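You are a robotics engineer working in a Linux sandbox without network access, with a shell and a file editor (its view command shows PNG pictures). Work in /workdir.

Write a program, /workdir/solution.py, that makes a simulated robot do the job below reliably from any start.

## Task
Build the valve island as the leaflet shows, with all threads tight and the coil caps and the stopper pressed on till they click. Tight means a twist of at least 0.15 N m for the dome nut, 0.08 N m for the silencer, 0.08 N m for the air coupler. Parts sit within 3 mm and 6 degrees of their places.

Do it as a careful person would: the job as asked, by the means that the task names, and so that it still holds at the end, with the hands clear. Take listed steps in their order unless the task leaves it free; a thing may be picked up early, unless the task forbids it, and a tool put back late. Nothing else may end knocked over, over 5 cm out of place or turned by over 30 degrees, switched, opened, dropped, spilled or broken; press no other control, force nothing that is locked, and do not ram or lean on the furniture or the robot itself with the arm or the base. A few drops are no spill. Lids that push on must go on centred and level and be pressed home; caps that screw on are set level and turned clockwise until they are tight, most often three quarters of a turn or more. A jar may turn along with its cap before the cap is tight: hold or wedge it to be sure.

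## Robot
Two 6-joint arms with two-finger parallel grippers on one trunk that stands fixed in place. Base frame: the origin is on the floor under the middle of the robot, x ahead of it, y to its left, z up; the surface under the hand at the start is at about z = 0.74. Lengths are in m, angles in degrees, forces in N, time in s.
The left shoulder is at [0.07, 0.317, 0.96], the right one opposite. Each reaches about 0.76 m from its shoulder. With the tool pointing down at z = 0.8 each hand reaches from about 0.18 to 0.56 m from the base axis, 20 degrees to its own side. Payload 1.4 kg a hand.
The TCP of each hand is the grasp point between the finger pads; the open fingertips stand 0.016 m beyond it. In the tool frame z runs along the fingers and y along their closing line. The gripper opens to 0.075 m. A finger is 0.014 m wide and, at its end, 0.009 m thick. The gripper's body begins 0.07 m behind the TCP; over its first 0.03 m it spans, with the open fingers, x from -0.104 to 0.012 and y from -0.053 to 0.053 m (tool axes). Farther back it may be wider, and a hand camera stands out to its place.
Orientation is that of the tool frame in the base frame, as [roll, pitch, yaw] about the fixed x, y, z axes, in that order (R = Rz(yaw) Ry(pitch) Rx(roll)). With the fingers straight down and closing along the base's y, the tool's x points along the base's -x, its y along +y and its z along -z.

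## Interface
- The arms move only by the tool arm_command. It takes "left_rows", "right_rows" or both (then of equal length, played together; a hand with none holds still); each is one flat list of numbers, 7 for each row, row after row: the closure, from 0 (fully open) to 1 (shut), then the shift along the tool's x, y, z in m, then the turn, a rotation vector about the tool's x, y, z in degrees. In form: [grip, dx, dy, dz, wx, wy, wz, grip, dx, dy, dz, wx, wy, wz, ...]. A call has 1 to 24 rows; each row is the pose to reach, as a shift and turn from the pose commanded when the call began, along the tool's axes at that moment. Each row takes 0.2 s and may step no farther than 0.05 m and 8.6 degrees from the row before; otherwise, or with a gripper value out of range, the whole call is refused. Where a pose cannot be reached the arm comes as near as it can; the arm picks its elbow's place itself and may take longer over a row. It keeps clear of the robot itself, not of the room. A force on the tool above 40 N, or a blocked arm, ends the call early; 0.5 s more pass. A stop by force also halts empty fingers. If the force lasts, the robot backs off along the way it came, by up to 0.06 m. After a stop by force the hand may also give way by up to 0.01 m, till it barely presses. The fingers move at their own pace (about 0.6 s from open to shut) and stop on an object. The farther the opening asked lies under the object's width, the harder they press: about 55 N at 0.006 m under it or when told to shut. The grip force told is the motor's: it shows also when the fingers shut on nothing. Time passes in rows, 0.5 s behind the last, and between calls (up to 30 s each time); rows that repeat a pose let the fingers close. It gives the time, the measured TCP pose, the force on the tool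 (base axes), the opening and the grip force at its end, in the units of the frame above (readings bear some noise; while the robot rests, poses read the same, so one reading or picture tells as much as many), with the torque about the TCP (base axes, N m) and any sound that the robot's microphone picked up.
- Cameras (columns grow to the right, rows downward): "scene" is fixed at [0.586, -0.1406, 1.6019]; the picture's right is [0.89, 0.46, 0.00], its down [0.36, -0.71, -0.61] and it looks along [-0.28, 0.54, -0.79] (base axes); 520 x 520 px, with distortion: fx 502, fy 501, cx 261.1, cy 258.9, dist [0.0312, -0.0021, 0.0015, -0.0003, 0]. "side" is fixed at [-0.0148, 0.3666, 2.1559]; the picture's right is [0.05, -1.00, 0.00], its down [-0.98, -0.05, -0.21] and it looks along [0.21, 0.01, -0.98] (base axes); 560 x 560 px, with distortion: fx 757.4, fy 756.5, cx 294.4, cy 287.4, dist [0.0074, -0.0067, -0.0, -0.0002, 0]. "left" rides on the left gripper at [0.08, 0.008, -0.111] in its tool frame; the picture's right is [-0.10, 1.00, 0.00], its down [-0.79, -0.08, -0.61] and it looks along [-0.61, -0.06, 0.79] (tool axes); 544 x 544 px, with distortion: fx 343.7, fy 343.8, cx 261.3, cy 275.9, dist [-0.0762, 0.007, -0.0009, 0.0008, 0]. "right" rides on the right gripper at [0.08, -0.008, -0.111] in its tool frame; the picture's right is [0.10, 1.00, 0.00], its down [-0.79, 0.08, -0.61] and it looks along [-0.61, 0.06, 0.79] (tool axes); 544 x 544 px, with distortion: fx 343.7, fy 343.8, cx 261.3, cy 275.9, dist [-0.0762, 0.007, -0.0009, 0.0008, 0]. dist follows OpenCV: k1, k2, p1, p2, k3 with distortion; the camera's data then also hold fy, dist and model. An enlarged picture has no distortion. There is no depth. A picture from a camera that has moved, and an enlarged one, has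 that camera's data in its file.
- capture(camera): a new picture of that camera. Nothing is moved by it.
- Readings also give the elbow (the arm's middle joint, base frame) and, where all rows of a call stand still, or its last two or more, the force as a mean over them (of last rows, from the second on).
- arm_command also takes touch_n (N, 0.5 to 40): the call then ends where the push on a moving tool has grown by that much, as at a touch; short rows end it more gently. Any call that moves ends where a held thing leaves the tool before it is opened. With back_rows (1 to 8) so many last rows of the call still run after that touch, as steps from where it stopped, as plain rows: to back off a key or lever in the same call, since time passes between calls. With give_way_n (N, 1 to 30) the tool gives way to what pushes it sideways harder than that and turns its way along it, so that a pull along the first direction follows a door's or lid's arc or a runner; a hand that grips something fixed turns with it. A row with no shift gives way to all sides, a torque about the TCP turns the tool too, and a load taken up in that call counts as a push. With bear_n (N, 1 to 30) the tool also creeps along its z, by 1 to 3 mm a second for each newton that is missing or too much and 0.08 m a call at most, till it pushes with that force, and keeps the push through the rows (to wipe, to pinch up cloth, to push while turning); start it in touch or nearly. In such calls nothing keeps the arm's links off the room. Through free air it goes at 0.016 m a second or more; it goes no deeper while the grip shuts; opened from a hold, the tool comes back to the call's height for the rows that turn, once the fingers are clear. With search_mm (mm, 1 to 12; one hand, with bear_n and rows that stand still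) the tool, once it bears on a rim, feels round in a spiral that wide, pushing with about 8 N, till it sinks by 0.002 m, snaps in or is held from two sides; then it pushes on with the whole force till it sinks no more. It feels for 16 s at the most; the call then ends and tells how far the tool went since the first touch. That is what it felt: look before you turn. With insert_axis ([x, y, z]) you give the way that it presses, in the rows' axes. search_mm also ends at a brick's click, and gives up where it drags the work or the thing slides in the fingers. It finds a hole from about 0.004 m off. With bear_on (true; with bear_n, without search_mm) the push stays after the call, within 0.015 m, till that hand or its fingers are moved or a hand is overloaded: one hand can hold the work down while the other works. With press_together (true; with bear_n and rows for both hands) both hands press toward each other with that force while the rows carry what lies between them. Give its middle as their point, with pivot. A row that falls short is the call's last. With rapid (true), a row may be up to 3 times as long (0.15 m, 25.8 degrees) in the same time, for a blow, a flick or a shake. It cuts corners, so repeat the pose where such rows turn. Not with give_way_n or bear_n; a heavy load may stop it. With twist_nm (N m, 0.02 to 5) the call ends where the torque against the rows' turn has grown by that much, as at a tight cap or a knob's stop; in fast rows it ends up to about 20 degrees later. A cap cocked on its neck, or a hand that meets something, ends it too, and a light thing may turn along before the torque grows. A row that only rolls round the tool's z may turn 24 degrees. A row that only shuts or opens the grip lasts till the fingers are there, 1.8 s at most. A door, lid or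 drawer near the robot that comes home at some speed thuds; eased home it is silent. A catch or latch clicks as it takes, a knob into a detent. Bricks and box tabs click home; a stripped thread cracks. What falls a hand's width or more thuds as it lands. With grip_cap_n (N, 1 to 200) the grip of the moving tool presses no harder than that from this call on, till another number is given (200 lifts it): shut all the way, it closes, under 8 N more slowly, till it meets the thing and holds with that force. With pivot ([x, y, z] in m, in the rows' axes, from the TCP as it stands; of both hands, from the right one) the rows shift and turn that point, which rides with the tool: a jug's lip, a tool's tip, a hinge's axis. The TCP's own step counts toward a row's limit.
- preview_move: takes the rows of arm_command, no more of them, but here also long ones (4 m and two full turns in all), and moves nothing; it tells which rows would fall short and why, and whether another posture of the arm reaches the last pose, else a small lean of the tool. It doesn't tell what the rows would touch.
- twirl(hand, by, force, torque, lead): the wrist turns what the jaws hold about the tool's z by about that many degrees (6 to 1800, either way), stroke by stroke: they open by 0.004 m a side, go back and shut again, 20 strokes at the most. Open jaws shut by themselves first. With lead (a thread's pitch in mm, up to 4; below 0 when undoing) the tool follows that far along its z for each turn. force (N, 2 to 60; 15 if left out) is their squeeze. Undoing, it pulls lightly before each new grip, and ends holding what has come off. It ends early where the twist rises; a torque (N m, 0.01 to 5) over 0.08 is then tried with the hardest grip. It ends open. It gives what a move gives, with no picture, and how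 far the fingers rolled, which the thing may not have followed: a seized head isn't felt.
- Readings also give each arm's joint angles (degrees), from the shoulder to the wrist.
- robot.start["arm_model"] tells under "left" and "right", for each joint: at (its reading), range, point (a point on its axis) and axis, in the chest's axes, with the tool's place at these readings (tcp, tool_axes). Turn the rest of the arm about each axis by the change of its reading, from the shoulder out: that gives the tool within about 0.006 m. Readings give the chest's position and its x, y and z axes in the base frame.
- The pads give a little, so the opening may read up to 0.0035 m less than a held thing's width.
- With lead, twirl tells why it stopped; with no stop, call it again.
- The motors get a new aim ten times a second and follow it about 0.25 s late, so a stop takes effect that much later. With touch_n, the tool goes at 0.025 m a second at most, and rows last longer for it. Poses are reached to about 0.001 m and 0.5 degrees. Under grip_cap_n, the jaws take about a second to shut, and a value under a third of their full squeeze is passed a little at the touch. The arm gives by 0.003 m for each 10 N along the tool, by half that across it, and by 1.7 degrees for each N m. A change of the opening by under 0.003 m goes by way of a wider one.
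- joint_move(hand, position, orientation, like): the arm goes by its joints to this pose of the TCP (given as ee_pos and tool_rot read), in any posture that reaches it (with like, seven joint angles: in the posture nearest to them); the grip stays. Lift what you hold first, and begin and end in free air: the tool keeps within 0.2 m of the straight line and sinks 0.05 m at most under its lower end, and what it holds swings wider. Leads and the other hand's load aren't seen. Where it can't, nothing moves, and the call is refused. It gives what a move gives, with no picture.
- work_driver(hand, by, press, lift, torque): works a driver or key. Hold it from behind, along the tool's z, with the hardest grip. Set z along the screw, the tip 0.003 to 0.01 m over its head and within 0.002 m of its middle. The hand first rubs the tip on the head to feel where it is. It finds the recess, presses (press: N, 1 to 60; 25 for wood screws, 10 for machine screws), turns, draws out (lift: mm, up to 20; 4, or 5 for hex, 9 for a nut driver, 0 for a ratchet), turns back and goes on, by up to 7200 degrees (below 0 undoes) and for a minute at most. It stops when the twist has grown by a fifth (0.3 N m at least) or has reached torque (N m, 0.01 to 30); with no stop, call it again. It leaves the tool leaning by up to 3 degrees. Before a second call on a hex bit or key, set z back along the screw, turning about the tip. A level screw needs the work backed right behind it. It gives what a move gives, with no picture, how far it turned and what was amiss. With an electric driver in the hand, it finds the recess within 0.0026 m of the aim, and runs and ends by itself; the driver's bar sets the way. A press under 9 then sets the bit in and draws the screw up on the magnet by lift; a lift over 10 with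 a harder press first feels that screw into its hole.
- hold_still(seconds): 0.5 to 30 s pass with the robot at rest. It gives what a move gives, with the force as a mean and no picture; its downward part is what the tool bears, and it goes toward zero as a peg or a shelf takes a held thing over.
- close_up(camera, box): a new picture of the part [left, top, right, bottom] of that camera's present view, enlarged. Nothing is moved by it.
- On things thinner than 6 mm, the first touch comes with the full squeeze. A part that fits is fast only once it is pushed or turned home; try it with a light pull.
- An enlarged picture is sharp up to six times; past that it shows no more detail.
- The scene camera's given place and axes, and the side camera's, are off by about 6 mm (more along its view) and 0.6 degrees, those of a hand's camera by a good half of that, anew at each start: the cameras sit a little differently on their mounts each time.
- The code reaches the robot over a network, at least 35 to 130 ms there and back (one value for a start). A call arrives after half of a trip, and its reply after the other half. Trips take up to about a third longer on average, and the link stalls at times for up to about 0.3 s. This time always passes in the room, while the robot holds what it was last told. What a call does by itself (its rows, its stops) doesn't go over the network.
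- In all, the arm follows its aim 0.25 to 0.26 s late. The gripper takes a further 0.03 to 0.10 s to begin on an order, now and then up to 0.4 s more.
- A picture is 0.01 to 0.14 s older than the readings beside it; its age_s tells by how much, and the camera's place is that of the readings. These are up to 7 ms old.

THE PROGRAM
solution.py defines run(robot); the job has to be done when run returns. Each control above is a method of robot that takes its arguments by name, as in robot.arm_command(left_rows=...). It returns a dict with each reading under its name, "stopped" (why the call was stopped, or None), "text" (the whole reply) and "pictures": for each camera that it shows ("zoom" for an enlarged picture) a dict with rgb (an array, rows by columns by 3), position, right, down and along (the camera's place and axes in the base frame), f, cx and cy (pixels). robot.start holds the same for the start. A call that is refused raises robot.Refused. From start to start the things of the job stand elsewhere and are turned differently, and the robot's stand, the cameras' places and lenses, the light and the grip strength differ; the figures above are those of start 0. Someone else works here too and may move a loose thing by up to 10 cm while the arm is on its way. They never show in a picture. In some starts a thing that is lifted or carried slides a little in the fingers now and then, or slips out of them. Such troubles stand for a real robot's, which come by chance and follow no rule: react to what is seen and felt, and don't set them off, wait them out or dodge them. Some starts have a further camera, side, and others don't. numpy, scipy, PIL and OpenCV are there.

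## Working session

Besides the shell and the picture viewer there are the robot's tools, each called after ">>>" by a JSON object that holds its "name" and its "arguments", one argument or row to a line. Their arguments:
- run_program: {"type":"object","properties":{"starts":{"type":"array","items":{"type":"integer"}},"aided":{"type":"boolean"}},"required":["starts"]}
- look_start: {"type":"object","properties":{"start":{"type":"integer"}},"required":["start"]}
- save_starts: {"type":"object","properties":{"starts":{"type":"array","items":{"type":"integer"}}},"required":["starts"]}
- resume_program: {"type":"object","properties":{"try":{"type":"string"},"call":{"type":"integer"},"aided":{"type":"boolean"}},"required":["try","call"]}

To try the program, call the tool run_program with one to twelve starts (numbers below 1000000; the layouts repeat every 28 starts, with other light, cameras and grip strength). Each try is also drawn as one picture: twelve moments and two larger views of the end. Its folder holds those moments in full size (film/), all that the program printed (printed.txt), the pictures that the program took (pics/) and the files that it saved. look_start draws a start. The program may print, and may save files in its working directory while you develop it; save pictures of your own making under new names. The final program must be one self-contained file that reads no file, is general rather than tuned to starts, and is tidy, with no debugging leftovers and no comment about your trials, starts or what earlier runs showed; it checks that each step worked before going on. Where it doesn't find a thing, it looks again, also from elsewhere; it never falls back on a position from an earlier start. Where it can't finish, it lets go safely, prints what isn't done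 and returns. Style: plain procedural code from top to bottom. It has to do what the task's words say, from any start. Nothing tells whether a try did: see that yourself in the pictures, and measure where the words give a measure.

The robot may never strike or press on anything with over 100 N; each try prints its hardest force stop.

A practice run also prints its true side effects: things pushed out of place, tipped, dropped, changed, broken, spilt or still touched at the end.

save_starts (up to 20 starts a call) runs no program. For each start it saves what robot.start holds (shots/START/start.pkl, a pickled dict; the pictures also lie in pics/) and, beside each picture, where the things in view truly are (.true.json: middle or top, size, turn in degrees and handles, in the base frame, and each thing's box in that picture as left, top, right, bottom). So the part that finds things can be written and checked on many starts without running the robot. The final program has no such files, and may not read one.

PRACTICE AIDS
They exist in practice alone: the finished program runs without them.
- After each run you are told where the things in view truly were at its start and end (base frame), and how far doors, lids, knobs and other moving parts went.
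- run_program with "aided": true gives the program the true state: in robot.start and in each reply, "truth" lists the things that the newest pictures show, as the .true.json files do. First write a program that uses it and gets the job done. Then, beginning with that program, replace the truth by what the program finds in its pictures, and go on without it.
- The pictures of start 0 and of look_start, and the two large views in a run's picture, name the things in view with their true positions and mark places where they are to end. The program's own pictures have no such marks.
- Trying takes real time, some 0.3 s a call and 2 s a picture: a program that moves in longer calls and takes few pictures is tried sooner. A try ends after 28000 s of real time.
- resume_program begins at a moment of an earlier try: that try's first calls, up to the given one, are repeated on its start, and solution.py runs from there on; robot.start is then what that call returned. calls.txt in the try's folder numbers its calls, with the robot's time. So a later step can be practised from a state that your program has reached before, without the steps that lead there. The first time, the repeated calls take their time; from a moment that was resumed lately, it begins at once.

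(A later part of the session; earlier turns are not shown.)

View /workdir/dev/v.png

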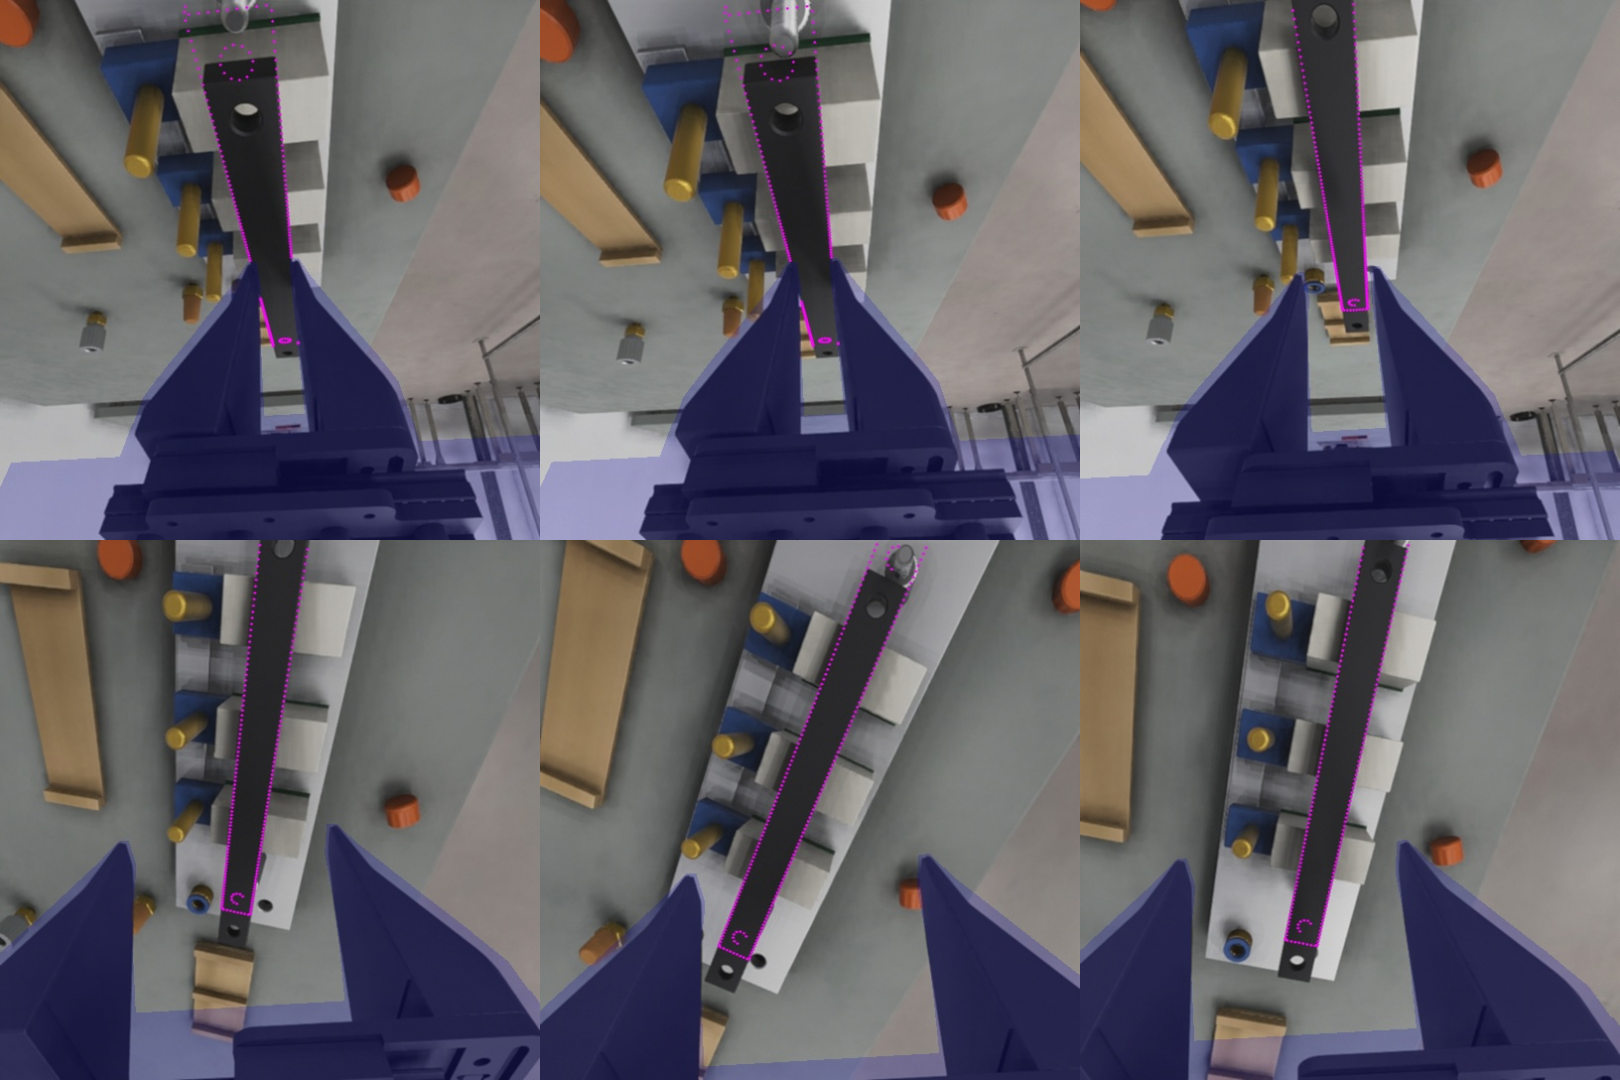

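```bash
cd /workdir; cat src/d_vision.py; sed -n 60,161p src/e_calibration.py; sed -n 94,100p src/b_shapes.py
```

```text
# ---------------------------------------------------------------- pictures

STUFFS = {name: k for k, name in enumerate(COLOURS)}
SHADE_BINS = np.array([[-2.8, 1.2, 32], [-2.0, 3.6, 56], [-3.0, 3.6, 56]])
CHROMA_KNEE = 0.12


def colour_table():
    """For each stuff and each binned colour: how well it fits, from 0 to 1 for the stuff that fits best."""
    axes = [low + (np.arange(n) + 0.5) * (high - low) / n for low, high, n in SHADE_BINS]
    colours = np.stack(np.meshgrid(*axes, indexing="ij"), -1).reshape(-1, 3)
    density = np.zeros((len(COLOURS), len(colours)), np.float32)
    for k, clusters in enumerate(COLOURS.values()):
        for weight, *numbers in clusters:
            root = np.zeros((3, 3))
            root[np.tril_indices(3)] = numbers[3:]
            offset = (colours - numbers[:3]) @ np.linalg.inv(root).T
            density[k] += weight / np.diag(root).prod() * (1 + (offset ** 2).sum(1) / 8) ** -5.5
    return density / np.maximum(density.max(0), 1e-3)


FITS = colour_table()
LOG_FITS = np.log(FITS + 0.03)


def shades(rgb, table_colour):
    """Brightness and two hues of each pixel, as measured against the table's colour."""
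    u = np.log((np.asarray(rgb, np.float32) / np.float32(table_colour)) + 0.06) - np.float32(np.log(1.06))
    return np.stack([u.mean(-1), np.arcsinh((u[..., 0] - u[..., 1]) / CHROMA_KNEE),
                     np.arcsinh((u[..., 1] - u[..., 2]) / CHROMA_KNEE)], -1)


def colour_codes(rgb, table_colour):
    low, high, n = SHADE_BINS.T.astype(np.float32)
    k = np.clip((shades(rgb, table_colour) - low) / (high - low) * n, 0, n - 1).astype(np.int32)
    return (k[..., 0] * int(n[1]) + k[..., 1]) * int(n[2]) + k[..., 2]


def view_of(picture):
    """A picture with its camera: pose in the base frame, lens, and a mask of the pixels to pass over."""
    u, _, vt = np.linalg.svd(np.array([picture["right"], picture["down"], picture["along"]]).T)
    rgb = np.ascontiguousarray(picture["rgb"], np.uint8)
    return Record(pose=pose(u @ vt, picture["position"]), rgb=rgb, hidden=np.zeros(rgb.shape[:2], np.uint8),
                  f=np.array([picture["f"], picture.get("fy", picture["f"])]), c=np.array([picture["cx"], picture["cy"]]),
                  dist=np.array(picture.get("dist", np.zeros(5)), float), table=None)


def project(view, points):
    """Pixels of points given in the camera's frame."""
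    z = np.maximum(points[..., 2], 1e-2)
    x, y = points[..., 0] / z, points[..., 1] / z
    if view.dist.any():
        k1, k2, p1, p2, k3 = view.dist
        r = np.minimum(x * x + y * y, 2.0)
        gain = 1 + r * (k1 + r * (k2 + r * k3))
        x, y = x * gain + p1 * 2 * x * y + p2 * (r + 2 * x * x), y * gain + p1 * (r + 2 * y * y) + p2 * 2 * x * y
    return np.clip(np.stack([x, y], -1) * view.f + view.c, -2e4, 2e4)


def pixels_of(view, points):
    return project(view, apply(inverse(view.pose), points))


def rays_of(view, pixels):
    """Unit rays through pixels, in the camera's frame."""
    plain = ((np.asarray(pixels, float).reshape(-1, 2) - view.c) / view.f).reshape(-1, 1, 2)
    rays = np.c_[cv2.undistortPoints(plain, np.eye(3), view.dist).reshape(-1, 2), np.ones(len(plain))]
    return rays / norm(rays)[:, None]


def on_level(view, pixels, height):
    """Where the rays through pixels meet a level plane."""
    rays = rays_of(view, pixels) @ view.pose[:3, :3].T
    return view.pose[:3, 3] + rays * ((height - view.pose[2, 3]) / np.minimum(rays[:, 2:], -1e-3))


def in_sight(view, pixels, border=0):
    rows, columns = view.hidden.shape
    inside = (pixels >= border).all(-1) & (pixels < [columns - 1 - border, rows - 1 - border]).all(-1)
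    x, y = np.clip(pixels[..., 0], 0, columns - 1), np.clip(pixels[..., 1], 0, rows - 1)
    return inside & (view.hidden[y.astype(int), x.astype(int)] == 0)


def sample(image, pixels):
    pixels = pixels.astype(np.float32)
    return cv2.remap(image, pixels[..., 0], pixels[..., 1], cv2.INTER_LINEAR, borderMode=cv2.BORDER_REPLICATE)


def cut_out(view, low, high, scale):
    """The part of a view between two pixels, at another scale; what lies outside of it is masked."""
    size = tuple(int(n) for n in np.maximum(np.ceil((high - low) * scale), 2))
    warp = np.c_[np.eye(2) * scale, -low * scale]
    first = np.clip(low - 8, 0, np.array(view.hidden.shape[::-1]) - 2).astype(int)
    last = np.maximum(high + 8, first + 2).astype(int)
    rgb = view.rgb[first[1]:last[1], first[0]:last[0]]
    if scale < 0.8:
        rgb = cv2.GaussianBlur(rgb, (0, 0), 0.4 / scale)
    rgb = cv2.warpAffine(rgb, np.c_[np.eye(2) * scale, (first - low) * scale], size, borderMode=cv2.BORDER_REPLICATE)
    hidden = cv2.warpAffine(view.hidden, warp, size, flags=cv2.INTER_NEAREST, borderValue=1)
    return Record(pose=view.pose, rgb=rgb, hidden=hidden, f=view.f * scale, c=(view.c - low) * scale,
                  dist=view.dist, table=view.table)


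def paint(canvas, view, shape, T, value=None):
    """Draws a model at the pose T, each pixel holding the number of its stuff."""
    T = inverse(view.pose) @ T
    points = apply(T, shape.points)
    if points[:, 2].max() < 0.02:
        return canvas
    pixels = np.round(project(view, points) * 16).astype(np.int32)
    eye = -T[:3, 3] @ T[:3, :3]
    in_front = shape.parting[..., :3] @ eye > shape.parting[..., 3]
    for i in np.argsort(-in_front.sum(1)):
        solid = shape.solids[i]
        outline = cv2.convexHull(pixels[shape.ends[i]:shape.ends[i + 1]])
        cv2.fillConvexPoly(canvas, outline, value or STUFFS[solid.stuff], cv2.LINE_8, 4)
        for k, (owner, _, on_top) in enumerate(shape.rims if len(solid.holes) and not value else (), len(shape.solids)):
            if owner == i and (eye[2] > solid.z1 if on_top else eye[2] < solid.z0):
                cv2.fillConvexPoly(canvas, pixels[shape.ends[k]:shape.ends[k + 1]], STUFFS["hole"], cv2.LINE_8, 4)
    return canvas


def paint_things(view, things):
    canvas = np.zeros(view.hidden.shape, np.uint8)
    low = lambda thing: apply(thing.pose, MODELS[thing.kind].corners)[:, 2].min()
    for thing in sorted(things, key=lambda t: 20 * low(t) - norm(t.pose[:3, 3] - view.pose[:3, 3])):
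        shape = MODELS[thing.kind]
        middle = apply(inverse(view.pose) @ thing.pose, shape.middle)
        reach = 2.5 * shape.radius * view.f[0] / max(middle[2], 0.01)
        pixel = project(view, middle)
        if (pixel > -reach).all() and (pixel < np.array(canvas.shape[::-1]) + reach).all():
            paint(canvas, view, shape, thing.pose)
    return canvas


# ---------------------------------------------------------------- matching a model by its colours

def evidence_near(view, shape, middle, reach, others, extra=0.0):
    """A patch round a place, with each pixel's vote for each stuff as against what is known to be there."""
    at = apply(inverse(view.pose), middle)
    per_metre = view.f[0] * norm(at) / max(at[2], 0.02) ** 2
    scale = min(1.5, np.clip(shape.radius / (1.3 * MM), 17, 60) / (shape.radius * per_metre))
    half = (1.15 * shape.radius + reach + extra) * per_metre + 5 / scale
    centre, size = project(view, at), np.array(view.hidden.shape[::-1])
    slack = reach * per_metre + 5 / scale
    patch = cut_out(view, np.clip(centre - half, -slack, size), np.clip(centre + half, 0, size + slack), scale)
    codes = colour_codes(patch.rgb, patch.table)
    known = paint_things(patch, others)
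    plain = np.maximum(LOG_FITS[STUFFS["table"], codes], LOG_FITS[STUFFS["floor"], codes] - 1)
    votes = LOG_FITS[:, codes] - np.where(known > 0, np.maximum(LOG_FITS[known, codes], plain), plain) - 0.6
    votes = np.where(known > 0, np.maximum(votes, -1.0), votes)
    votes[:, patch.hidden > 0] = -0.1
    patch.votes, patch.codes, patch.known, patch.per_metre = votes.astype(np.float32), codes, known, per_metre * scale
    return patch


def slide(patch, shape, T, reach):
    """The best place for a pose within some pixels of where it is; gives the votes won and the pose."""
    rows, columns = patch.hidden.shape
    canvas = paint(np.zeros((rows, columns), np.uint8), patch, shape, T)
    canvas[:reach] = canvas[-reach:] = canvas[:, :reach] = canvas[:, -reach:] = 0
    inside = np.flatnonzero(canvas)
    if not len(inside):
        return -1e9, T
    stride = 1 + reach // 7
    dx, dy = (grid.ravel() for grid in np.meshgrid(*[np.arange(-(reach // stride), reach // stride + 1) * stride] * 2))
    cells = canvas.ravel()[inside].astype(np.int32) * (rows * columns) + inside
    thin = 1 + len(cells) * len(dx) // 150000 * 2
    scores = patch.votes.ravel()[cells[::thin] + (dy * columns + dx)[:, None]].sum(1) * thin
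    k = scores.argmax()
    if dx[k] or dy[k]:
        middle = apply(T, shape.middle)
        T = moved(T, on_level(patch, pixels_of(patch, middle) + [dx[k], dy[k]], middle[2])[0] - middle)
    return float(scores[k]), T


def match(patch, shape, starts, reach, spread, rounds):
    """Slides each start over the patch, then varies the best in height, tilt and turn by about spread."""
    score, T = max((slide(patch, shape, T, max(int(reach * patch.per_metre), 2)) for T in starts), key=lambda r: r[0])
    score, T = slide(patch, shape, T, 2)
    random = np.random.default_rng(0)
    spread, total = np.asarray(spread, float), np.zeros(4)
    toll = 0.01 * abs(score)
    for k in range(rounds):
        step = random.normal(size=4) * (random.random(4) < 0.6) * 0.7 * 0.15 ** (k / rounds)
        middle = apply(T, shape.middle)
        rise, *angles = step * spread
        ray = middle - patch.pose[:3, 3]
        trial = pose(p=middle + ray * rise / min(ray[2], -0.3 * norm(ray))) @ shift([0, 0, 0, *angles]) @ moved(T, -middle)
        won, trial = slide(patch, shape, trial, 2)
        if won - toll * ((total + step) ** 2).sum() > score - toll * (total ** 2).sum():
            score, T, total = won, trial, total + step
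    return score, T


def judge(patch, shape, T):
    """How much of a model is in plain view, how well its colours fit, and how far they spill past its outline.

    Steel mirrors the table, so less is asked of it; the bar or a gasket may lie on wood.
    """
    canvas = paint(np.zeros(patch.hidden.shape, np.uint8), patch, shape, T)
    whole = cv2.contourArea(cv2.convexHull(pixels_of(patch, apply(T, shape.corners)).astype(np.float32)))
    fits = np.minimum(FITS[canvas, patch.codes] * np.where(canvas == STUFFS["steel"], 4, 1), 1)
    covered = (patch.known > 0) & (FITS[patch.known, patch.codes] >= fits)
    covered |= (canvas == STUFFS["wood"]) & (FITS[STUFFS["black"], patch.codes] + FITS[STUFFS["green"], patch.codes] > 0.3)
    open_ = (canvas > 0) & (patch.hidden == 0) & ~covered
    if open_.sum() < 12:
        return Record(seen=0.0, fit=0.0, spill=1.0, worth=0.0)
    kernel = np.ones((3, 3), np.uint8)
    ring = (cv2.dilate(canvas, kernel, iterations=4) > 0) & (cv2.dilate(canvas, kernel, iterations=1) == 0)
    spill = (patch.votes[STUFFS[shape.sign[0]]][ring] > 1.5).mean() if ring.any() else 0.0
    votes = patch.votes[(canvas[canvas > 0],) + np.nonzero(canvas)].sum()
    return Record(seen=open_.sum() / max(whole, (canvas > 0).sum()), fit=np.sqrt(fits[open_]).mean(), spill=spill,
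                  worth=votes / (patch.per_metre * MM) ** 2)


# ---------------------------------------------------------------- fitting a model to edges

def cast(bodies, rays):
    """Depth, and (body, solid, face) of what each ray hits. A body is (pose in the camera's frame, solids)."""
    depth, label = np.full(len(rays), np.inf), np.full((len(rays), 3), -1)
    for i, (T, solids) in enumerate(bodies):
        eye, directions = -T[:3, 3] @ T[:3, :3], rays @ T[:3, :3]
        for j, solid in enumerate(solids):
            to_middle = solid.middle - eye
            clear = to_middle @ to_middle - solid.radius ** 2
            k = np.flatnonzero(directions @ to_middle > np.sqrt(clear)) if clear > 0 else np.arange(len(rays))
            if not len(k):
                continue
            facing = solid.normals @ directions[k].T + 1e-15
            t = (solid.offsets - solid.normals @ eye)[:, None] / facing
            entries = np.where(facing < 0, t, -np.inf)
            near = entries.max(0)
            hit = np.flatnonzero((near < np.where(facing >= 0, t, np.inf).min(0)) & (near > 0) & (near < depth[k]))
            k, near, face = k[hit], near[hit], entries[:, hit].argmax(0)
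            if solid.round is not None:
                face = np.minimum(face, 2)
            if len(solid.holes):
                ends = eye[:2] + directions[k, :2] * t[:2, hit, None]
                top, bottom = norm(ends[:, None] - solid.holes[:, None, :2]) < solid.holes[:, 2:3]
                bottom &= solid.holes[:, 3:] <= solid.z0
                face = np.where((top.any(0) & (face == 0)) | (bottom.any(0) & (face == 1)), 99, face)
                k, near, face = (a[~(top & bottom).any(0)] for a in (k, near, face))
            depth[k], label[k, :2], label[k, 2] = near, (i, j), face
    return depth, label


def divided(counts):
    """For lines that are cut into so many pieces each: the line of each piece, and the share of it that lies before that."""
    line = np.repeat(np.arange(len(counts)), counts)
    return line, (np.arange(len(line)) - (np.cumsum(counts) - counts)[line]) / counts[line]


def outline(solids, eye, spacing):
    """Points on all lines of some solids that may show as edges, about an angle apart, with their tangents and their solids."""
    lines, circles = [], []
    for j, solid in enumerate(solids):
        if solid.round is None:
            a, b = solid.a.tolist(), solid.b.tolist()
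            lines += [(j, *p, *q) for k in range(len(a)) for p, q in ((a[k - 1], a[k]), (b[k - 1], b[k]), (a[k], b[k]))]
        else:
            x, y, r0, r1 = solid.round
            circles += [(j, x, y, solid.z0, r0), (j, x, y, solid.z1, r1)]
            at_eye = r0 + (r1 - r0) * (eye[2] - solid.z0) / (solid.z1 - solid.z0)
            half = math.acos(min(max(at_eye / (math.hypot(eye[0] - x, eye[1] - y) + 1e-9), -0.999), 0.999))
            for side in (-half, half):
                c, s = (f(math.atan2(eye[1] - y, eye[0] - x) + side) for f in (math.cos, math.sin))
                lines.append((j, x + r0 * c, y + r0 * s, solid.z0, x + r1 * c, y + r1 * s, solid.z1))
        circles += [(j, x, y, z, r) for x, y, r, floor in solid.holes.tolist() for z in (solid.z1, solid.z0)[:1 + (floor <= solid.z0)]]
    lines, circles = np.array(lines), np.array(circles).reshape(-1, 5)
    steps = spacing * norm(eye - np.array([solid.middle for solid in solids]))
    spans = lines[:, 4:] - lines[:, 1:4]
    counts = np.maximum(norm(spans) / steps[lines[:, 0].astype(int)], 1).astype(int)
    i, share = divided(counts)
    k, turns = divided(np.maximum(2 * np.pi * circles[:, 4] / steps[circles[:, 0].astype(int)], 10).astype(int))
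    rim = np.stack([np.cos(2 * np.pi * turns), np.sin(2 * np.pi * turns), 0 * turns], -1)
    return (np.vstack([lines[i, 1:4] + spans[i] * (share + 0.5 / counts[i])[:, None], circles[k, 1:4] + circles[k, 4:] * rim]),
            np.vstack([spans[i] / norm(spans[i])[:, None], rim[:, [1, 0, 2]] * [-1, 1, 0]]), np.r_[lines[i, 0], circles[k, 0]].astype(int))


def visible_edges(view, T, solids, others, count=None):
    """The edge points of a model that the camera should see, each with the stuff on its two sides."""
    points, tangents, owner = outline(solids[:count], inverse(T)[:3, 3], 4 / view.f[0])
    seen = apply(T, points)
    pixels = project(view, seen)
    keep = (seen[:, 2] > 0.02) & in_sight(view, pixels, 3)
    if keep.sum() < 8:
        return None
    points, tangents, owner, seen, pixels = (a[keep] for a in (points, tangents, owner, seen, pixels))
    along = project(view, apply(T, points + 1e-4 * tangents)) - pixels
    across = np.c_[-along[:, 1], along[:, 0]] / (norm(along)[:, None] + 1e-12)
    aside = across * np.maximum(1.2, 2.5e-4 * view.f[0] / seen[:, 2])[:, None]
    depth, label = cast([(T, solids), *others], rays_of(view, np.vstack([pixels - aside, pixels + aside])))
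    depth, label = depth.reshape(2, -1), label.reshape(2, -1, 3)
    own = (label[..., 0] == 0) & (label[..., 1] == owner)
    nearest = norm(seen) - 2 * MM
    bulge = np.array([0 if s.round is None else s.round[2] / 2 for s in solids])[owner]
    keep = (label[0] != label[1]).any(1) & own.any(0) & (own | (depth > nearest)).all(0) & (depth > nearest - bulge).all(0)
    if keep.sum() < 8:
        return None
    flip = ~own[0] | (own[1] & (label[0, :, 2] > label[1, :, 2]))
    across[flip] *= -1
    outer = np.where(flip[:, None], label[0], label[1])
    stuffs = np.array([STUFFS[s.stuff] for s in solids] + [0])
    hole = (outer[:, 0] == 0) & (outer[:, 2] == 99)
    same = (outer[:, 0] == 0) & (stuffs[np.where(outer[:, 0] == 0, outer[:, 1], -1)] == stuffs[owner])
    return Record(points=points[keep], pixels=pixels[keep], across=across[keep], stuff=stuffs[owner][keep],
                  hole=hole[keep], same=same[keep])


def find_steps(view, edges, reach):
    """Looks across each edge for steps in colour, and rates them by their strength and by the stuff inside."""
    offsets = np.arange(-reach - 3, reach + 3.01, 0.5)
    line = edges.pixels[:, None] + offsets[None, :, None] * edges.across[:, None]
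    along = np.c_[edges.across[:, 1], -edges.across[:, 0]][:, None]
    image = view.rgb.astype(np.float32)
    colours = sum(sample(image, line + k * along) for k in (-1, 0, 1)) / 3
    change = colours[:, 8:-4] - colours[:, 4:-8]
    strength = norm(change) / (colours[:, 6:-6].mean(2) * 0.25 + 0.2 * np.mean(view.table))
    strength *= ~edges.hole[:, None] | (change.sum(2) < 0)
    before, here, after = strength[:, :-2], strength[:, 1:-1], strength[:, 2:]
    fine = np.clip(0.5 * (before - after) / np.minimum(before - 2 * here + after, -1e-6), -0.5, 0.5)
    fits = np.sqrt(FITS[edges.stuff[:, None], colour_codes(colours, view.table)])
    inside, outside = fits[:, 2:-12], fits[:, 12:-2]
    likely = (0.2 + 0.8 * inside) * np.where(edges.same[:, None], 1, 1 - 0.6 * outside)
    edges.at = offsets[7:-7] + fine / 2
    edges.score = ((here > before) & (here >= after)) * here ** 2 / (here ** 2 + 0.09) * np.sqrt(np.minimum(here, 2) / 2) * likely
    return edges


def fit_edges(view, T, solids, others, prior, start, blur, count=None):
    """Moves a model (pose T in the camera's frame) onto the picture's edges, held by a prior about start.

    Gives the pose, the information and pull of the edges there, and the share of edges that were found.
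    """
    for blurs in ([blur] * 3 + [blur * 0.7] * 3, np.geomspace(max(blur * 0.6, 1), 1, 6), [1, 0.8, 0.8, 0.8]):
        edges = visible_edges(view, T, solids, others, count)
        if edges is None:
            return None
        find_steps(view, edges, int(2.5 * blurs[0]) + 1)
        misfit = lambda x: ((project(view, apply(T @ shift(x), edges.points)) - edges.pixels) * edges.across).sum(1)
        x, home = np.zeros(6), unshift(inverse(T) @ start)
        J = slope(misfit, x)
        for sigma in blurs:
            gaps = edges.at - misfit(x)[:, None]
            votes = edges.score * np.exp(-0.5 * (gaps / sigma) ** 2)
            total = votes.sum(1)
            gap, found = (votes * gaps).sum(1) / (total + 1e-9), total / (total + 0.1)
            weight = found * np.where(edges.hole, 2, 1) / sigma ** 2 / 4
            H, pull = J.T @ (J * weight[:, None]), J.T @ (weight * gap)
            step = np.linalg.solve(H + prior, pull + prior @ (home - x))
            x += step
        T = T @ shift(x)
    return Record(pose=T, H=H, pull=pull - H @ step, quality=np.average(found, weights=0.05 + (edges.hole | ~edges.same)), support=found.sum(), edges=edges)
    x = cell.x if x is None else x
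    T = cell.part_start @ shift(x[PART])
    return T if cell.holder is None else tool_pose(cell, cell.holder, x) @ T


def joints_for(cell, hand, T, lean=0.0):
    """The joint readings at which the tool truly stands at T (one pose or many); out of reach, the elbow is past its limit."""
    T = T.copy()
    T[..., :3, 3] -= cell.x[ARM_STATE[hand]][STAND]
    true = backward(hand, T)
    x = cell.x.copy()
    x[ARM_STATE[hand]][JITTER] = 0
    q = true - joint_error(x, hand, true, lean)
    q = true - joint_error(x, hand, q, lean)
    return np.where(true[..., 2:3] > 14 * DEG, q, bent(q, LOWEST[2] - DEG))


def restart(cell, where, covariance):
    cell.x[where] = 0
    cell.P[where, :] = cell.P[:, where] = 0
    cell.P[where, where] = covariance


def set_manifold(cell, T, doubt):
    cell.manifold_start = pose(turn(2, np.arctan2(T[1, 0], T[0, 0])), [T[0, 3], T[1, 3], TABLE])
    restart(cell, MANIFOLD, np.diag([doubt, doubt, doubt / 0.15]) ** 2)


def loosen_manifold(cell, doubt):
    cell.P[MANIFOLD, MANIFOLD] += np.diag([doubt, doubt, doubt / 0.1]) ** 2


def set_part(cell, T, doubt):
    """Starts to follow a part that is not held; doubt is given along and about the base axes."""
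    to_own = np.kron(np.eye(2), T[:3, :3].T)
    cell.part_start, cell.holder = T, None
    restart(cell, PART, to_own @ np.diag(doubt) ** 2 @ to_own.T)


def reframe_part(cell, holder):
    """Hands the followed part over to a hand's frame, or back to the base frame."""
    def in_new_frame(x):
        return part_pose(cell, x) if holder is None else inverse(tool_pose(cell, holder, x)) @ part_pose(cell, x)
    start = in_new_frame(cell.x)
    change = np.eye(len(cell.x))
    change[PART] = slope(lambda x: unshift(inverse(start) @ in_new_frame(x)), cell.x)
    cell.P = change @ cell.P @ change.T
    cell.part_start, cell.holder = start, holder
    cell.x[PART] = 0


def loosen_part(cell, frame, doubt):
    """Admits that the part may have moved by about doubt along and about the axes of a frame, given in the base frame."""
    own = inverse(part_pose(cell)) @ frame
    A = slope(lambda x: unshift(own @ shift(x) @ inverse(own)), np.zeros(6)) * doubt
    cell.P[PART, PART] += A @ A.T


def age_calibration(cell, hand, travel):
    """After a move the errors that belong to one posture fade, and new ones come."""
    first = ARM_STATE[hand].start
    for where, keep, size in ((DRIFT, np.exp(-travel / (50 * DEG)), DRIFT_SIZE), (JITTER, np.exp(-travel / (0.3 * DEG)), np.full(6, JITTER_SIZE))):
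        k = np.arange(where.start, where.stop) + first
        cell.x[k] *= keep
        cell.P[k, :] *= keep
        cell.P[:, k] *= keep
        cell.P[k, k] += size ** 2 * (1 - keep ** 2)


def learn(cell, misfit, H, pull=0.0, limit=np.inf):
    """Corrects the filter so that misfit(x) comes near zero, weighted by H, unless that strains it beyond limit."""
    x = cell.x
    for attempt in range(2):
        A = slope(misfit, x)
        gain = np.linalg.inv(np.eye(len(H)) + H @ A @ cell.P @ A.T)
        gap = misfit(x) + A @ (cell.x - x)
        x = cell.x + cell.P @ A.T @ gain @ (pull - H @ gap)
    strain = gap @ gain @ H @ gap
    if strain < limit:
        P = cell.P - cell.P @ A.T @ gain @ H @ A @ cell.P
        cell.x, cell.P = x, (P + P.T) / 2
    return strain


def doubt_of(cell, place):
    """Covariance of a pose that depends on the filter's state, in that pose's own frame."""
    back = inverse(place(cell.x))
    A = slope(lambda x: unshift(back @ place(x)), cell.x)
    return A @ cell.P @ A.T


def learn_fit(cell, place, fit, limit=np.inf):
    """Takes in an edge fit; place(x) is the pose in the camera's frame that the filter expects."""
    middle = fit.edges.points.mean(0)
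    size = np.sqrt((norm(fit.edges.points - middle) ** 2).mean())
    ray = middle - inverse(fit.pose)[:3, 3]
    floor = np.diag(np.r_[np.full(3, 0.1 * MM), np.full(3, 0.15 * MM / size + 0.05 * DEG)]) ** 2
    floor[:3, :3] += np.outer(ray, ray) * (0.1 * MM / size) ** 2
    about = slope(lambda x: unshift(pose(p=middle) @ shift(x) @ pose(p=-middle)), np.zeros(6))
    soften = np.linalg.inv(np.eye(6) + fit.H @ about @ floor @ about.T)
    back = inverse(fit.pose)
    return learn(cell, lambda x: unshift(back @ place(x)), soften @ fit.H, soften @ fit.pull, limit)
         cone(4.4, 4.4, 11.8, 46.8, "brass", (0, 37)), cone(4.4, 3.4, 46.8, 48, "brass", (0, 37))],
        sign=["blue", "brass"], lying=[(1, 0, 0), (-1, 0, 0), (0, 1, 0)]),
    "bar": model(
        [block(-89, 89, -8, 8, 0, 8, "black", [(x, 0, 3.35, 0) for x in (-80, 80)])],
        sign=["black"], symmetry=2, lying=[(0, 1, 0)]),
    "nut": model(
        [cone(7.1, 7.1, 0, 0.9, "brass"), hexagon(10, 0.9, 9, "brass"),
```

```bash
cd /workdir; cat src/h_looking.py; grep -n "def mload" -A14 dev/util.py; grep -n "def unpack" -A6 dev/util.py;  grep -n "def overlay" -A12 dev/util.py
```

```text
# ---------------------------------------------------------------- taking pictures

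SCENE_ZOOM = 3


def hide_robot(cell, view, own=None):
    """Masks the platform and the arms in a view, and the gripper of the hand that took it."""
    for tile in PLATFORM_TILES:
        if apply(inverse(view.pose), tile.corners)[:, 2].min() > 0.01:
            paint(view.hidden, view, tile, np.eye(4), 1)
    for hand, arm in cell.arms.items():
        if hand == own:
            mask = paint(np.zeros_like(view.hidden), view, model(gripper(arm.width)), tool_pose(cell, hand), 1)
            view.hidden |= cv2.dilate(mask, np.ones((3, 3), np.uint8), iterations=int(view.f[0] / 170))
            continue
        centres, radii = arm_balls(hand, arm.q)
        seen = apply(inverse(view.pose), centres)
        for point, pixel, radius in zip(seen, project(view, seen), radii):
            if point[2] > 0.3 * norm(point):
                cv2.circle(view.hidden, tuple(int(n) for n in pixel), int(radius * view.f[0] / point[2]), 1, -1)


def allow_for_exposure(view, things):
    """Scales a view's table colour to the brightness of the table and the plate in it."""
    small = cut_out(view, np.zeros(2), np.array(view.hidden.shape, float), 0.2)
    known, shade = paint_things(small, things), shades(small.rgb, view.table)
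    plate = known == STUFFS["alu"]
    grey = (small.hidden == 0) & (abs(shade[..., 1:]) < 0.7).all(-1) & ((known == 0) | plate) & (shade[..., 0] > -0.7)
    if grey.sum() > 500:
        view.table = view.table * np.exp(np.percentile((shade[..., 0] - 0.25 * plate)[grey], 65))


def bench_colour(cell, view):
    """The table's colour in a view, from the places round the manifold, or None."""
    places = table_places(cell.bench, (-0.4, 0.4), (-0.09, 0.25), 0.01)
    return table_colour(view, places[gap_to(obstacles(cell, cell.things[1:]), places) > 0.02])


def shoot(cell, hand, middle=None, radius=0.0):
    """A picture from a hand's camera: its whole view, or an enlarged one of a ball."""
    lens = cell.lenses[hand]
    if middle is None:
        view = view_of(cell.robot.capture(camera=hand)["pictures"][hand])
    else:
        size = len(lens.rgb)
        seen = apply(inverse(camera_pose(cell, hand)), middle)
        half = np.clip(radius * lens.f[0] * norm(seen) / max(seen[2], 0.02) ** 2, size / 12, size / 2)
        centre = np.clip(project(lens, seen), half, size - half)
        view = view_of(cell.robot.close_up(camera=hand, box=[*map(float, centre - half), *map(float, centre + half)])["pictures"]["zoom"])
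    view.pose, view.hand = camera_pose(cell, hand), hand
    hide_robot(cell, view, hand)
    colour = bench_colour(cell, view) if middle is None else None
    lens.tables += [] if colour is None else [colour]
    colours = np.array(lens.tables or cell.lenses["scene"].tables)
    view.table = np.median(colours / colours.mean(1)[:, None], 0) * np.median(colours.mean(1))
    if colour is not None:
        view.table *= np.clip(colour.mean() / view.table.mean(), 0.7, 1.4)
    else:
        allow_for_exposure(view, cell.things)
    return view


def piece_together(lens, tiles):
    """Joins enlarged pictures; each has its own exposure, and is matched to the others where they overlap."""
    size = (SCENE_ZOOM * len(lens.rgb),) * 2
    f, c = lens.f[[0, 0]] * SCENE_ZOOM, lens.c * SCENE_ZOOM
    rgb, filled = np.zeros((*size, 3), np.float16), np.zeros(size, bool)
    gain = 1.0
    for tile in sorted(tiles, key=lambda tile: norm(tile.c - len(tile.rgb) / 2)):
        warp = np.c_[np.diag(f / tile.f), c - f / tile.f * tile.c]
        colours = cv2.warpAffine(tile.rgb, warp, size)
        inside = cv2.warpAffine(np.pad(np.ones(np.array(tile.hidden.shape) - 4, np.uint8), 2), warp, size, flags=cv2.INTER_NEAREST) > 0
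        shared = inside & filled & (colours[..., 1] > 40) & (colours[..., 1] < 225)
        if shared.sum() > 200:
            gain = np.median(rgb[shared, 1].astype(np.float32) / colours[shared, 1])
        rgb[inside & ~filled] = colours[inside & ~filled] * gain
        filled |= inside
    return Record(pose=lens.pose, rgb=np.minimum(rgb + 0.5, 255).astype(np.uint8), hidden=(~filled).astype(np.uint8),
                  f=f, c=c, dist=np.zeros(5), hand=None)


def scene_view(cell, places):
    """One large picture from the scene camera, pieced together from enlarged ones that show the places."""
    lens = cell.lenses["scene"]
    size = len(lens.rgb)
    side = size / SCENE_ZOOM + 5
    pixels = pixels_of(lens, places)
    pixels = pixels[in_sight(lens, pixels)]
    steps = lambda span: np.linspace(span.min(), max(span.max() - side, span.min()), int(np.ptp(span) / (side - 5)) + 1)
    tiles = []
    for top in steps(pixels[:, 1]):
        span = pixels[(pixels[:, 1] >= top) & (pixels[:, 1] <= top + side), 0]
        for left in steps(span) if len(span) else ():
            corner = np.minimum([left, top], size - side)
            reply = cell.robot.close_up(camera="scene", box=[*map(float, corner), *map(float, corner + side)])
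            tiles.append(view_of(reply["pictures"]["zoom"]))
    view = piece_together(lens, tiles)
    hide_robot(cell, view)
    view.table = bench_colour(cell, view)
    lens.tables.append(view.table)
    return view


def table_places(T, xs, ys, step=0.02):
    """A grid of points on the table, in the frame T."""
    grid = np.stack(np.meshgrid(np.arange(xs[0], xs[1] + MM, step), np.arange(ys[0], ys[1] + MM, step), [0]), -1)
    return apply(T, grid.reshape(-1, 3))


# ---------------------------------------------------------------- measuring

def likely_poses(shape, T, doubt):
    """Poses strewn along those main axes of a pose's doubt that are too wide for one fit to edges."""
    size = np.repeat([1, min(shape.radius, 0.05)], 3)
    spreads, axes = np.linalg.eigh(doubt * np.outer(size, size))
    return [T @ shift(k * np.sqrt(spread) * axis / size) for spread, axis in zip(spreads, axes.T)
            if spread > (1.5 * MM) ** 2 for k in (-1.6, -0.8, 0.8, 1.6)]


def colour_guess(view, shape, T, others, shifts, turns):
    """The pose near T whose colours fit best; shifts and turns (about the base axes) tell how far off T may be."""
    reach = 3 * shifts + 1.5 * turns.max() * min(shape.radius, 0.05)
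    patch = evidence_near(view, shape, apply(T, shape.middle), reach, others)
    step = max(3 * MM / shape.radius, 2 * DEG)
    n = int(2.5 * turns[2] / step) if shape.symmetry != ROUND else 0
    starts = [spun(T, k * step, apply(T, shape.middle)) for k in range(-n, n + 1)]
    return match(patch, shape, starts, reach, [min(shifts, 0.01), *np.minimum(turns, [0.15, 0.15, step])], 40)[1]


def measure(cell, view, shape, place, others=(), least=0.4, count=None):
    """Finds a model in a hand's picture near the pose place(x), and corrects the filter by it.

    Gives the edge fit, or None where its quality is under least. With count, only so many solids are sought.
    """
    def seen(x):
        return inverse(camera_pose(cell, view.hand, x)) @ place(x)

    def fit_from(start, error):
        scale = 6 / (error * per_metre)
        start = to_camera @ start
        if scale < 0.8 and not count:
            small = cut_out(view, np.zeros(2), np.array(view.hidden.shape, float), scale)
            start = getattr(fit_edges(small, start, shape.solids, bodies, prior, expected, 6), "pose", start)
        return fit_edges(view, start, shape.solids, bodies, prior, expected, np.clip(error * per_metre, 2, 7), count)

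    view.pose = camera_pose(cell, view.hand)
    to_camera = inverse(view.pose)
    T, expected, doubt = place(cell.x), seen(cell.x), doubt_of(cell, seen)
    prior, per_metre = np.linalg.inv(doubt), view.f[0] / max(norm(apply(expected, shape.middle)), 0.14)
    bodies = [(to_camera @ t.pose, MODELS[t.kind].solids) for t in others if in_front(view, t)]
    shifts = np.sqrt(np.diag(doubt)[:3].max())
    turns = np.sqrt(np.diag(T[:3, :3] @ doubt[3:, 3:] @ T[:3, :3].T))
    error = shifts + 0.5 * turns.max() * min(shape.radius, 0.05)
    fits = [fit_from(T, min(error, 2 * MM + 0.01 * shape.radius))]
    if count and error > 1.5 * MM:
        fits += [fit_from(moved(T, view.pose[:3, :2] @ step * 1.3 * shifts), error) for step in itertools.product(range(-2, 3), repeat=2)]
    elif error > 2.5 * MM:
        fits.append(fit_from(colour_guess(view, shape, T, others, shifts, turns), 0.6 * MM + 0.015 * shape.radius))
        if max(fit.quality if fit else 0 for fit in fits) < least + 0.2:
            fits += [fit_from(start, 1.5 * MM) for start in likely_poses(shape, T, doubt)]
    fit = max(filter(None, fits), key=lambda fit: fit.quality, default=None)
    if fit is None or fit.quality < least or learn_fit(cell, seen, fit, 45) > 45:
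        return None
    view.pose = camera_pose(cell, view.hand)
    refresh(cell)
    return fit


def in_front(view, thing):
    """Whether a thing may show in a view."""
    seen, radius = apply(inverse(view.pose), middle_of(thing)), MODELS[thing.kind].radius
    border = 1.5 * radius * view.f[0] / max(seen[2], 0.01)
    pixel = project(view, seen)
    return thing.kind != "leaflet" and seen[2] > -radius and (pixel > -border).all() and (pixel < len(view.rgb) + border).all()


def refresh(cell):
    """Puts the manifold, and all that is mounted on it, where the filter has it."""
    for thing in cell.things:
        if thing.seat is not None:
            thing.pose = manifold_pose(cell) @ thing.seat


def remodel(cell):
    """Joins the manifold and the parts that sit square on it into one model."""
    cell.work = model([placed(solid, t.seat) for t in cell.things if t.seat is not None and t.kind not in THREADED
                       for solid in MODELS[t.kind].solids], sign=["blue"])
    refresh(cell)


def measure_manifold(cell, view):
    """Finds the manifold, with all that sits square on it, in a hand's picture."""
    others = [t for t in cell.things if t.seat is None or t.kind in THREADED]
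    return measure(cell, view, cell.work, lambda x: manifold_pose(cell, x), others, 0.5)


def find_work(cell, view):
    """Measures the manifold, allowing for ever larger shifts if it isn't where it was."""
    for doubt in (0, 3 * MM, 12 * MM):
        loosen_manifold(cell, doubt)
        if measure_manifold(cell, view):
            return
    raise RuntimeError("the manifold is not where it was")


def measure_fingers(cell, hand):
    """Shows the filter where the fingertips stand in the hand's picture."""
    width = cell.arms[hand].width
    view = shoot(cell, hand, apply(tool_pose(cell, hand), np.array([0, 0, 8 * MM])), width / 2 + 0.018)
    view.hidden[:] = 0
    return measure(cell, view, model(gripper(width)), lambda x: tool_pose(cell, hand, x), count=2)
30:def mload(run,n):
31-    d=pickle.load(open(f'/workdir/runs/{run}/m/{n:03d}.pkl','rb'));d['view']=unpack(d['view']);return Record(**d)
32-def fit_image(v,fit,k=1):
33-    im=cv2.resize(v.rgb[:,:,::-1],None,fx=k,fy=k,interpolation=cv2.INTER_CUBIC)
34-    if fit is not None:
35-        for p in project(v,apply(fit.pose,fit.edges.points)):cv2.circle(im,tuple(int(round(((x+.5)*k-.5)*16)) for x in p),11,(255,0,255),-1,cv2.LINE_AA,4)
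36-    return im
37-def pfile(f):
38-    p=json.load(open(f[:-3]+'json'));p['rgb']=cv2.imread(f)[:,:,::-1];return view_of(p)
39-def mosaic(run):
40-    lens=pfile(f'/workdir/runs/{run}/pics/000_scene.png');tiles=[]
41-    for f in sorted(glob.glob(f'/workdir/runs/{run}/pics/*.png'),key=lambda f:int(f.split('/')[-1].split('_')[0])):
42-        if '/000_' in f:continue
43-        t=pfile(f)
44-        if norm(t.pose[:3,3]-lens.pose[:3,3])>.01:break
28:def unpack(u):
29-    v=Record(**vars(u));v.rgb=cv2.imdecode(u.rgb,1);v.hidden=cv2.imdecode(u.hidden,0);return v
30-def mload(run,n):
31-    d=pickle.load(open(f'/workdir/runs/{run}/m/{n:03d}.pkl','rb'));d['view']=unpack(d['view']);return Record(**d)
32-def fit_image(v,fit,k=1):
33-    im=cv2.resize(v.rgb[:,:,::-1],None,fx=k,fy=k,interpolation=cv2.INTER_CUBIC)
34-    if fit is not None:
16:def overlay(v,things,k=1,text=True):
17-    im=cv2.resize(v.rgb[:,:,::-1],None,fx=k,fy=k,interpolation=cv2.INTER_CUBIC);u=Record(**vars(v));u.f=v.f*k;u.c=(v.c+.5)*k-.5
18-    for t in things:
19-        c=paint(np.zeros(im.shape[:2],np.uint8),u,MODELS[t.kind],t.pose);e=(cv2.dilate(c,np.ones((2,2)))!=cv2.erode(c,np.ones((2,2))));im[e]=(255,0,255)
20-        if text and e.any():
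21-            p=pixels_of(u,middle_of(t));r=getattr(t,'rating',None);cv2.putText(im,t.kind+('' if r is None else ' %d/%d'%(r.fit*100,r.spill*100)),(int(p[0])+8,int(p[1])-8),0,.5,(0,255,255),1,cv2.LINE_AA)
22-    return im
23-def show_edges(v,e,k=1):
24-    im=cv2.resize(v.rgb[:,:,::-1],None,fx=k,fy=k,interpolation=cv2.INTER_CUBIC)
25-    for p in e.pixels: cv2.circle(im,tuple(int(round(((x+.5)*k-.5)*16)) for x in p),10,(0,0,255),-1,cv2.LINE_AA,4)
26-    return im
27-sys.modules['prog']=prog
28-def unpack(u):
```

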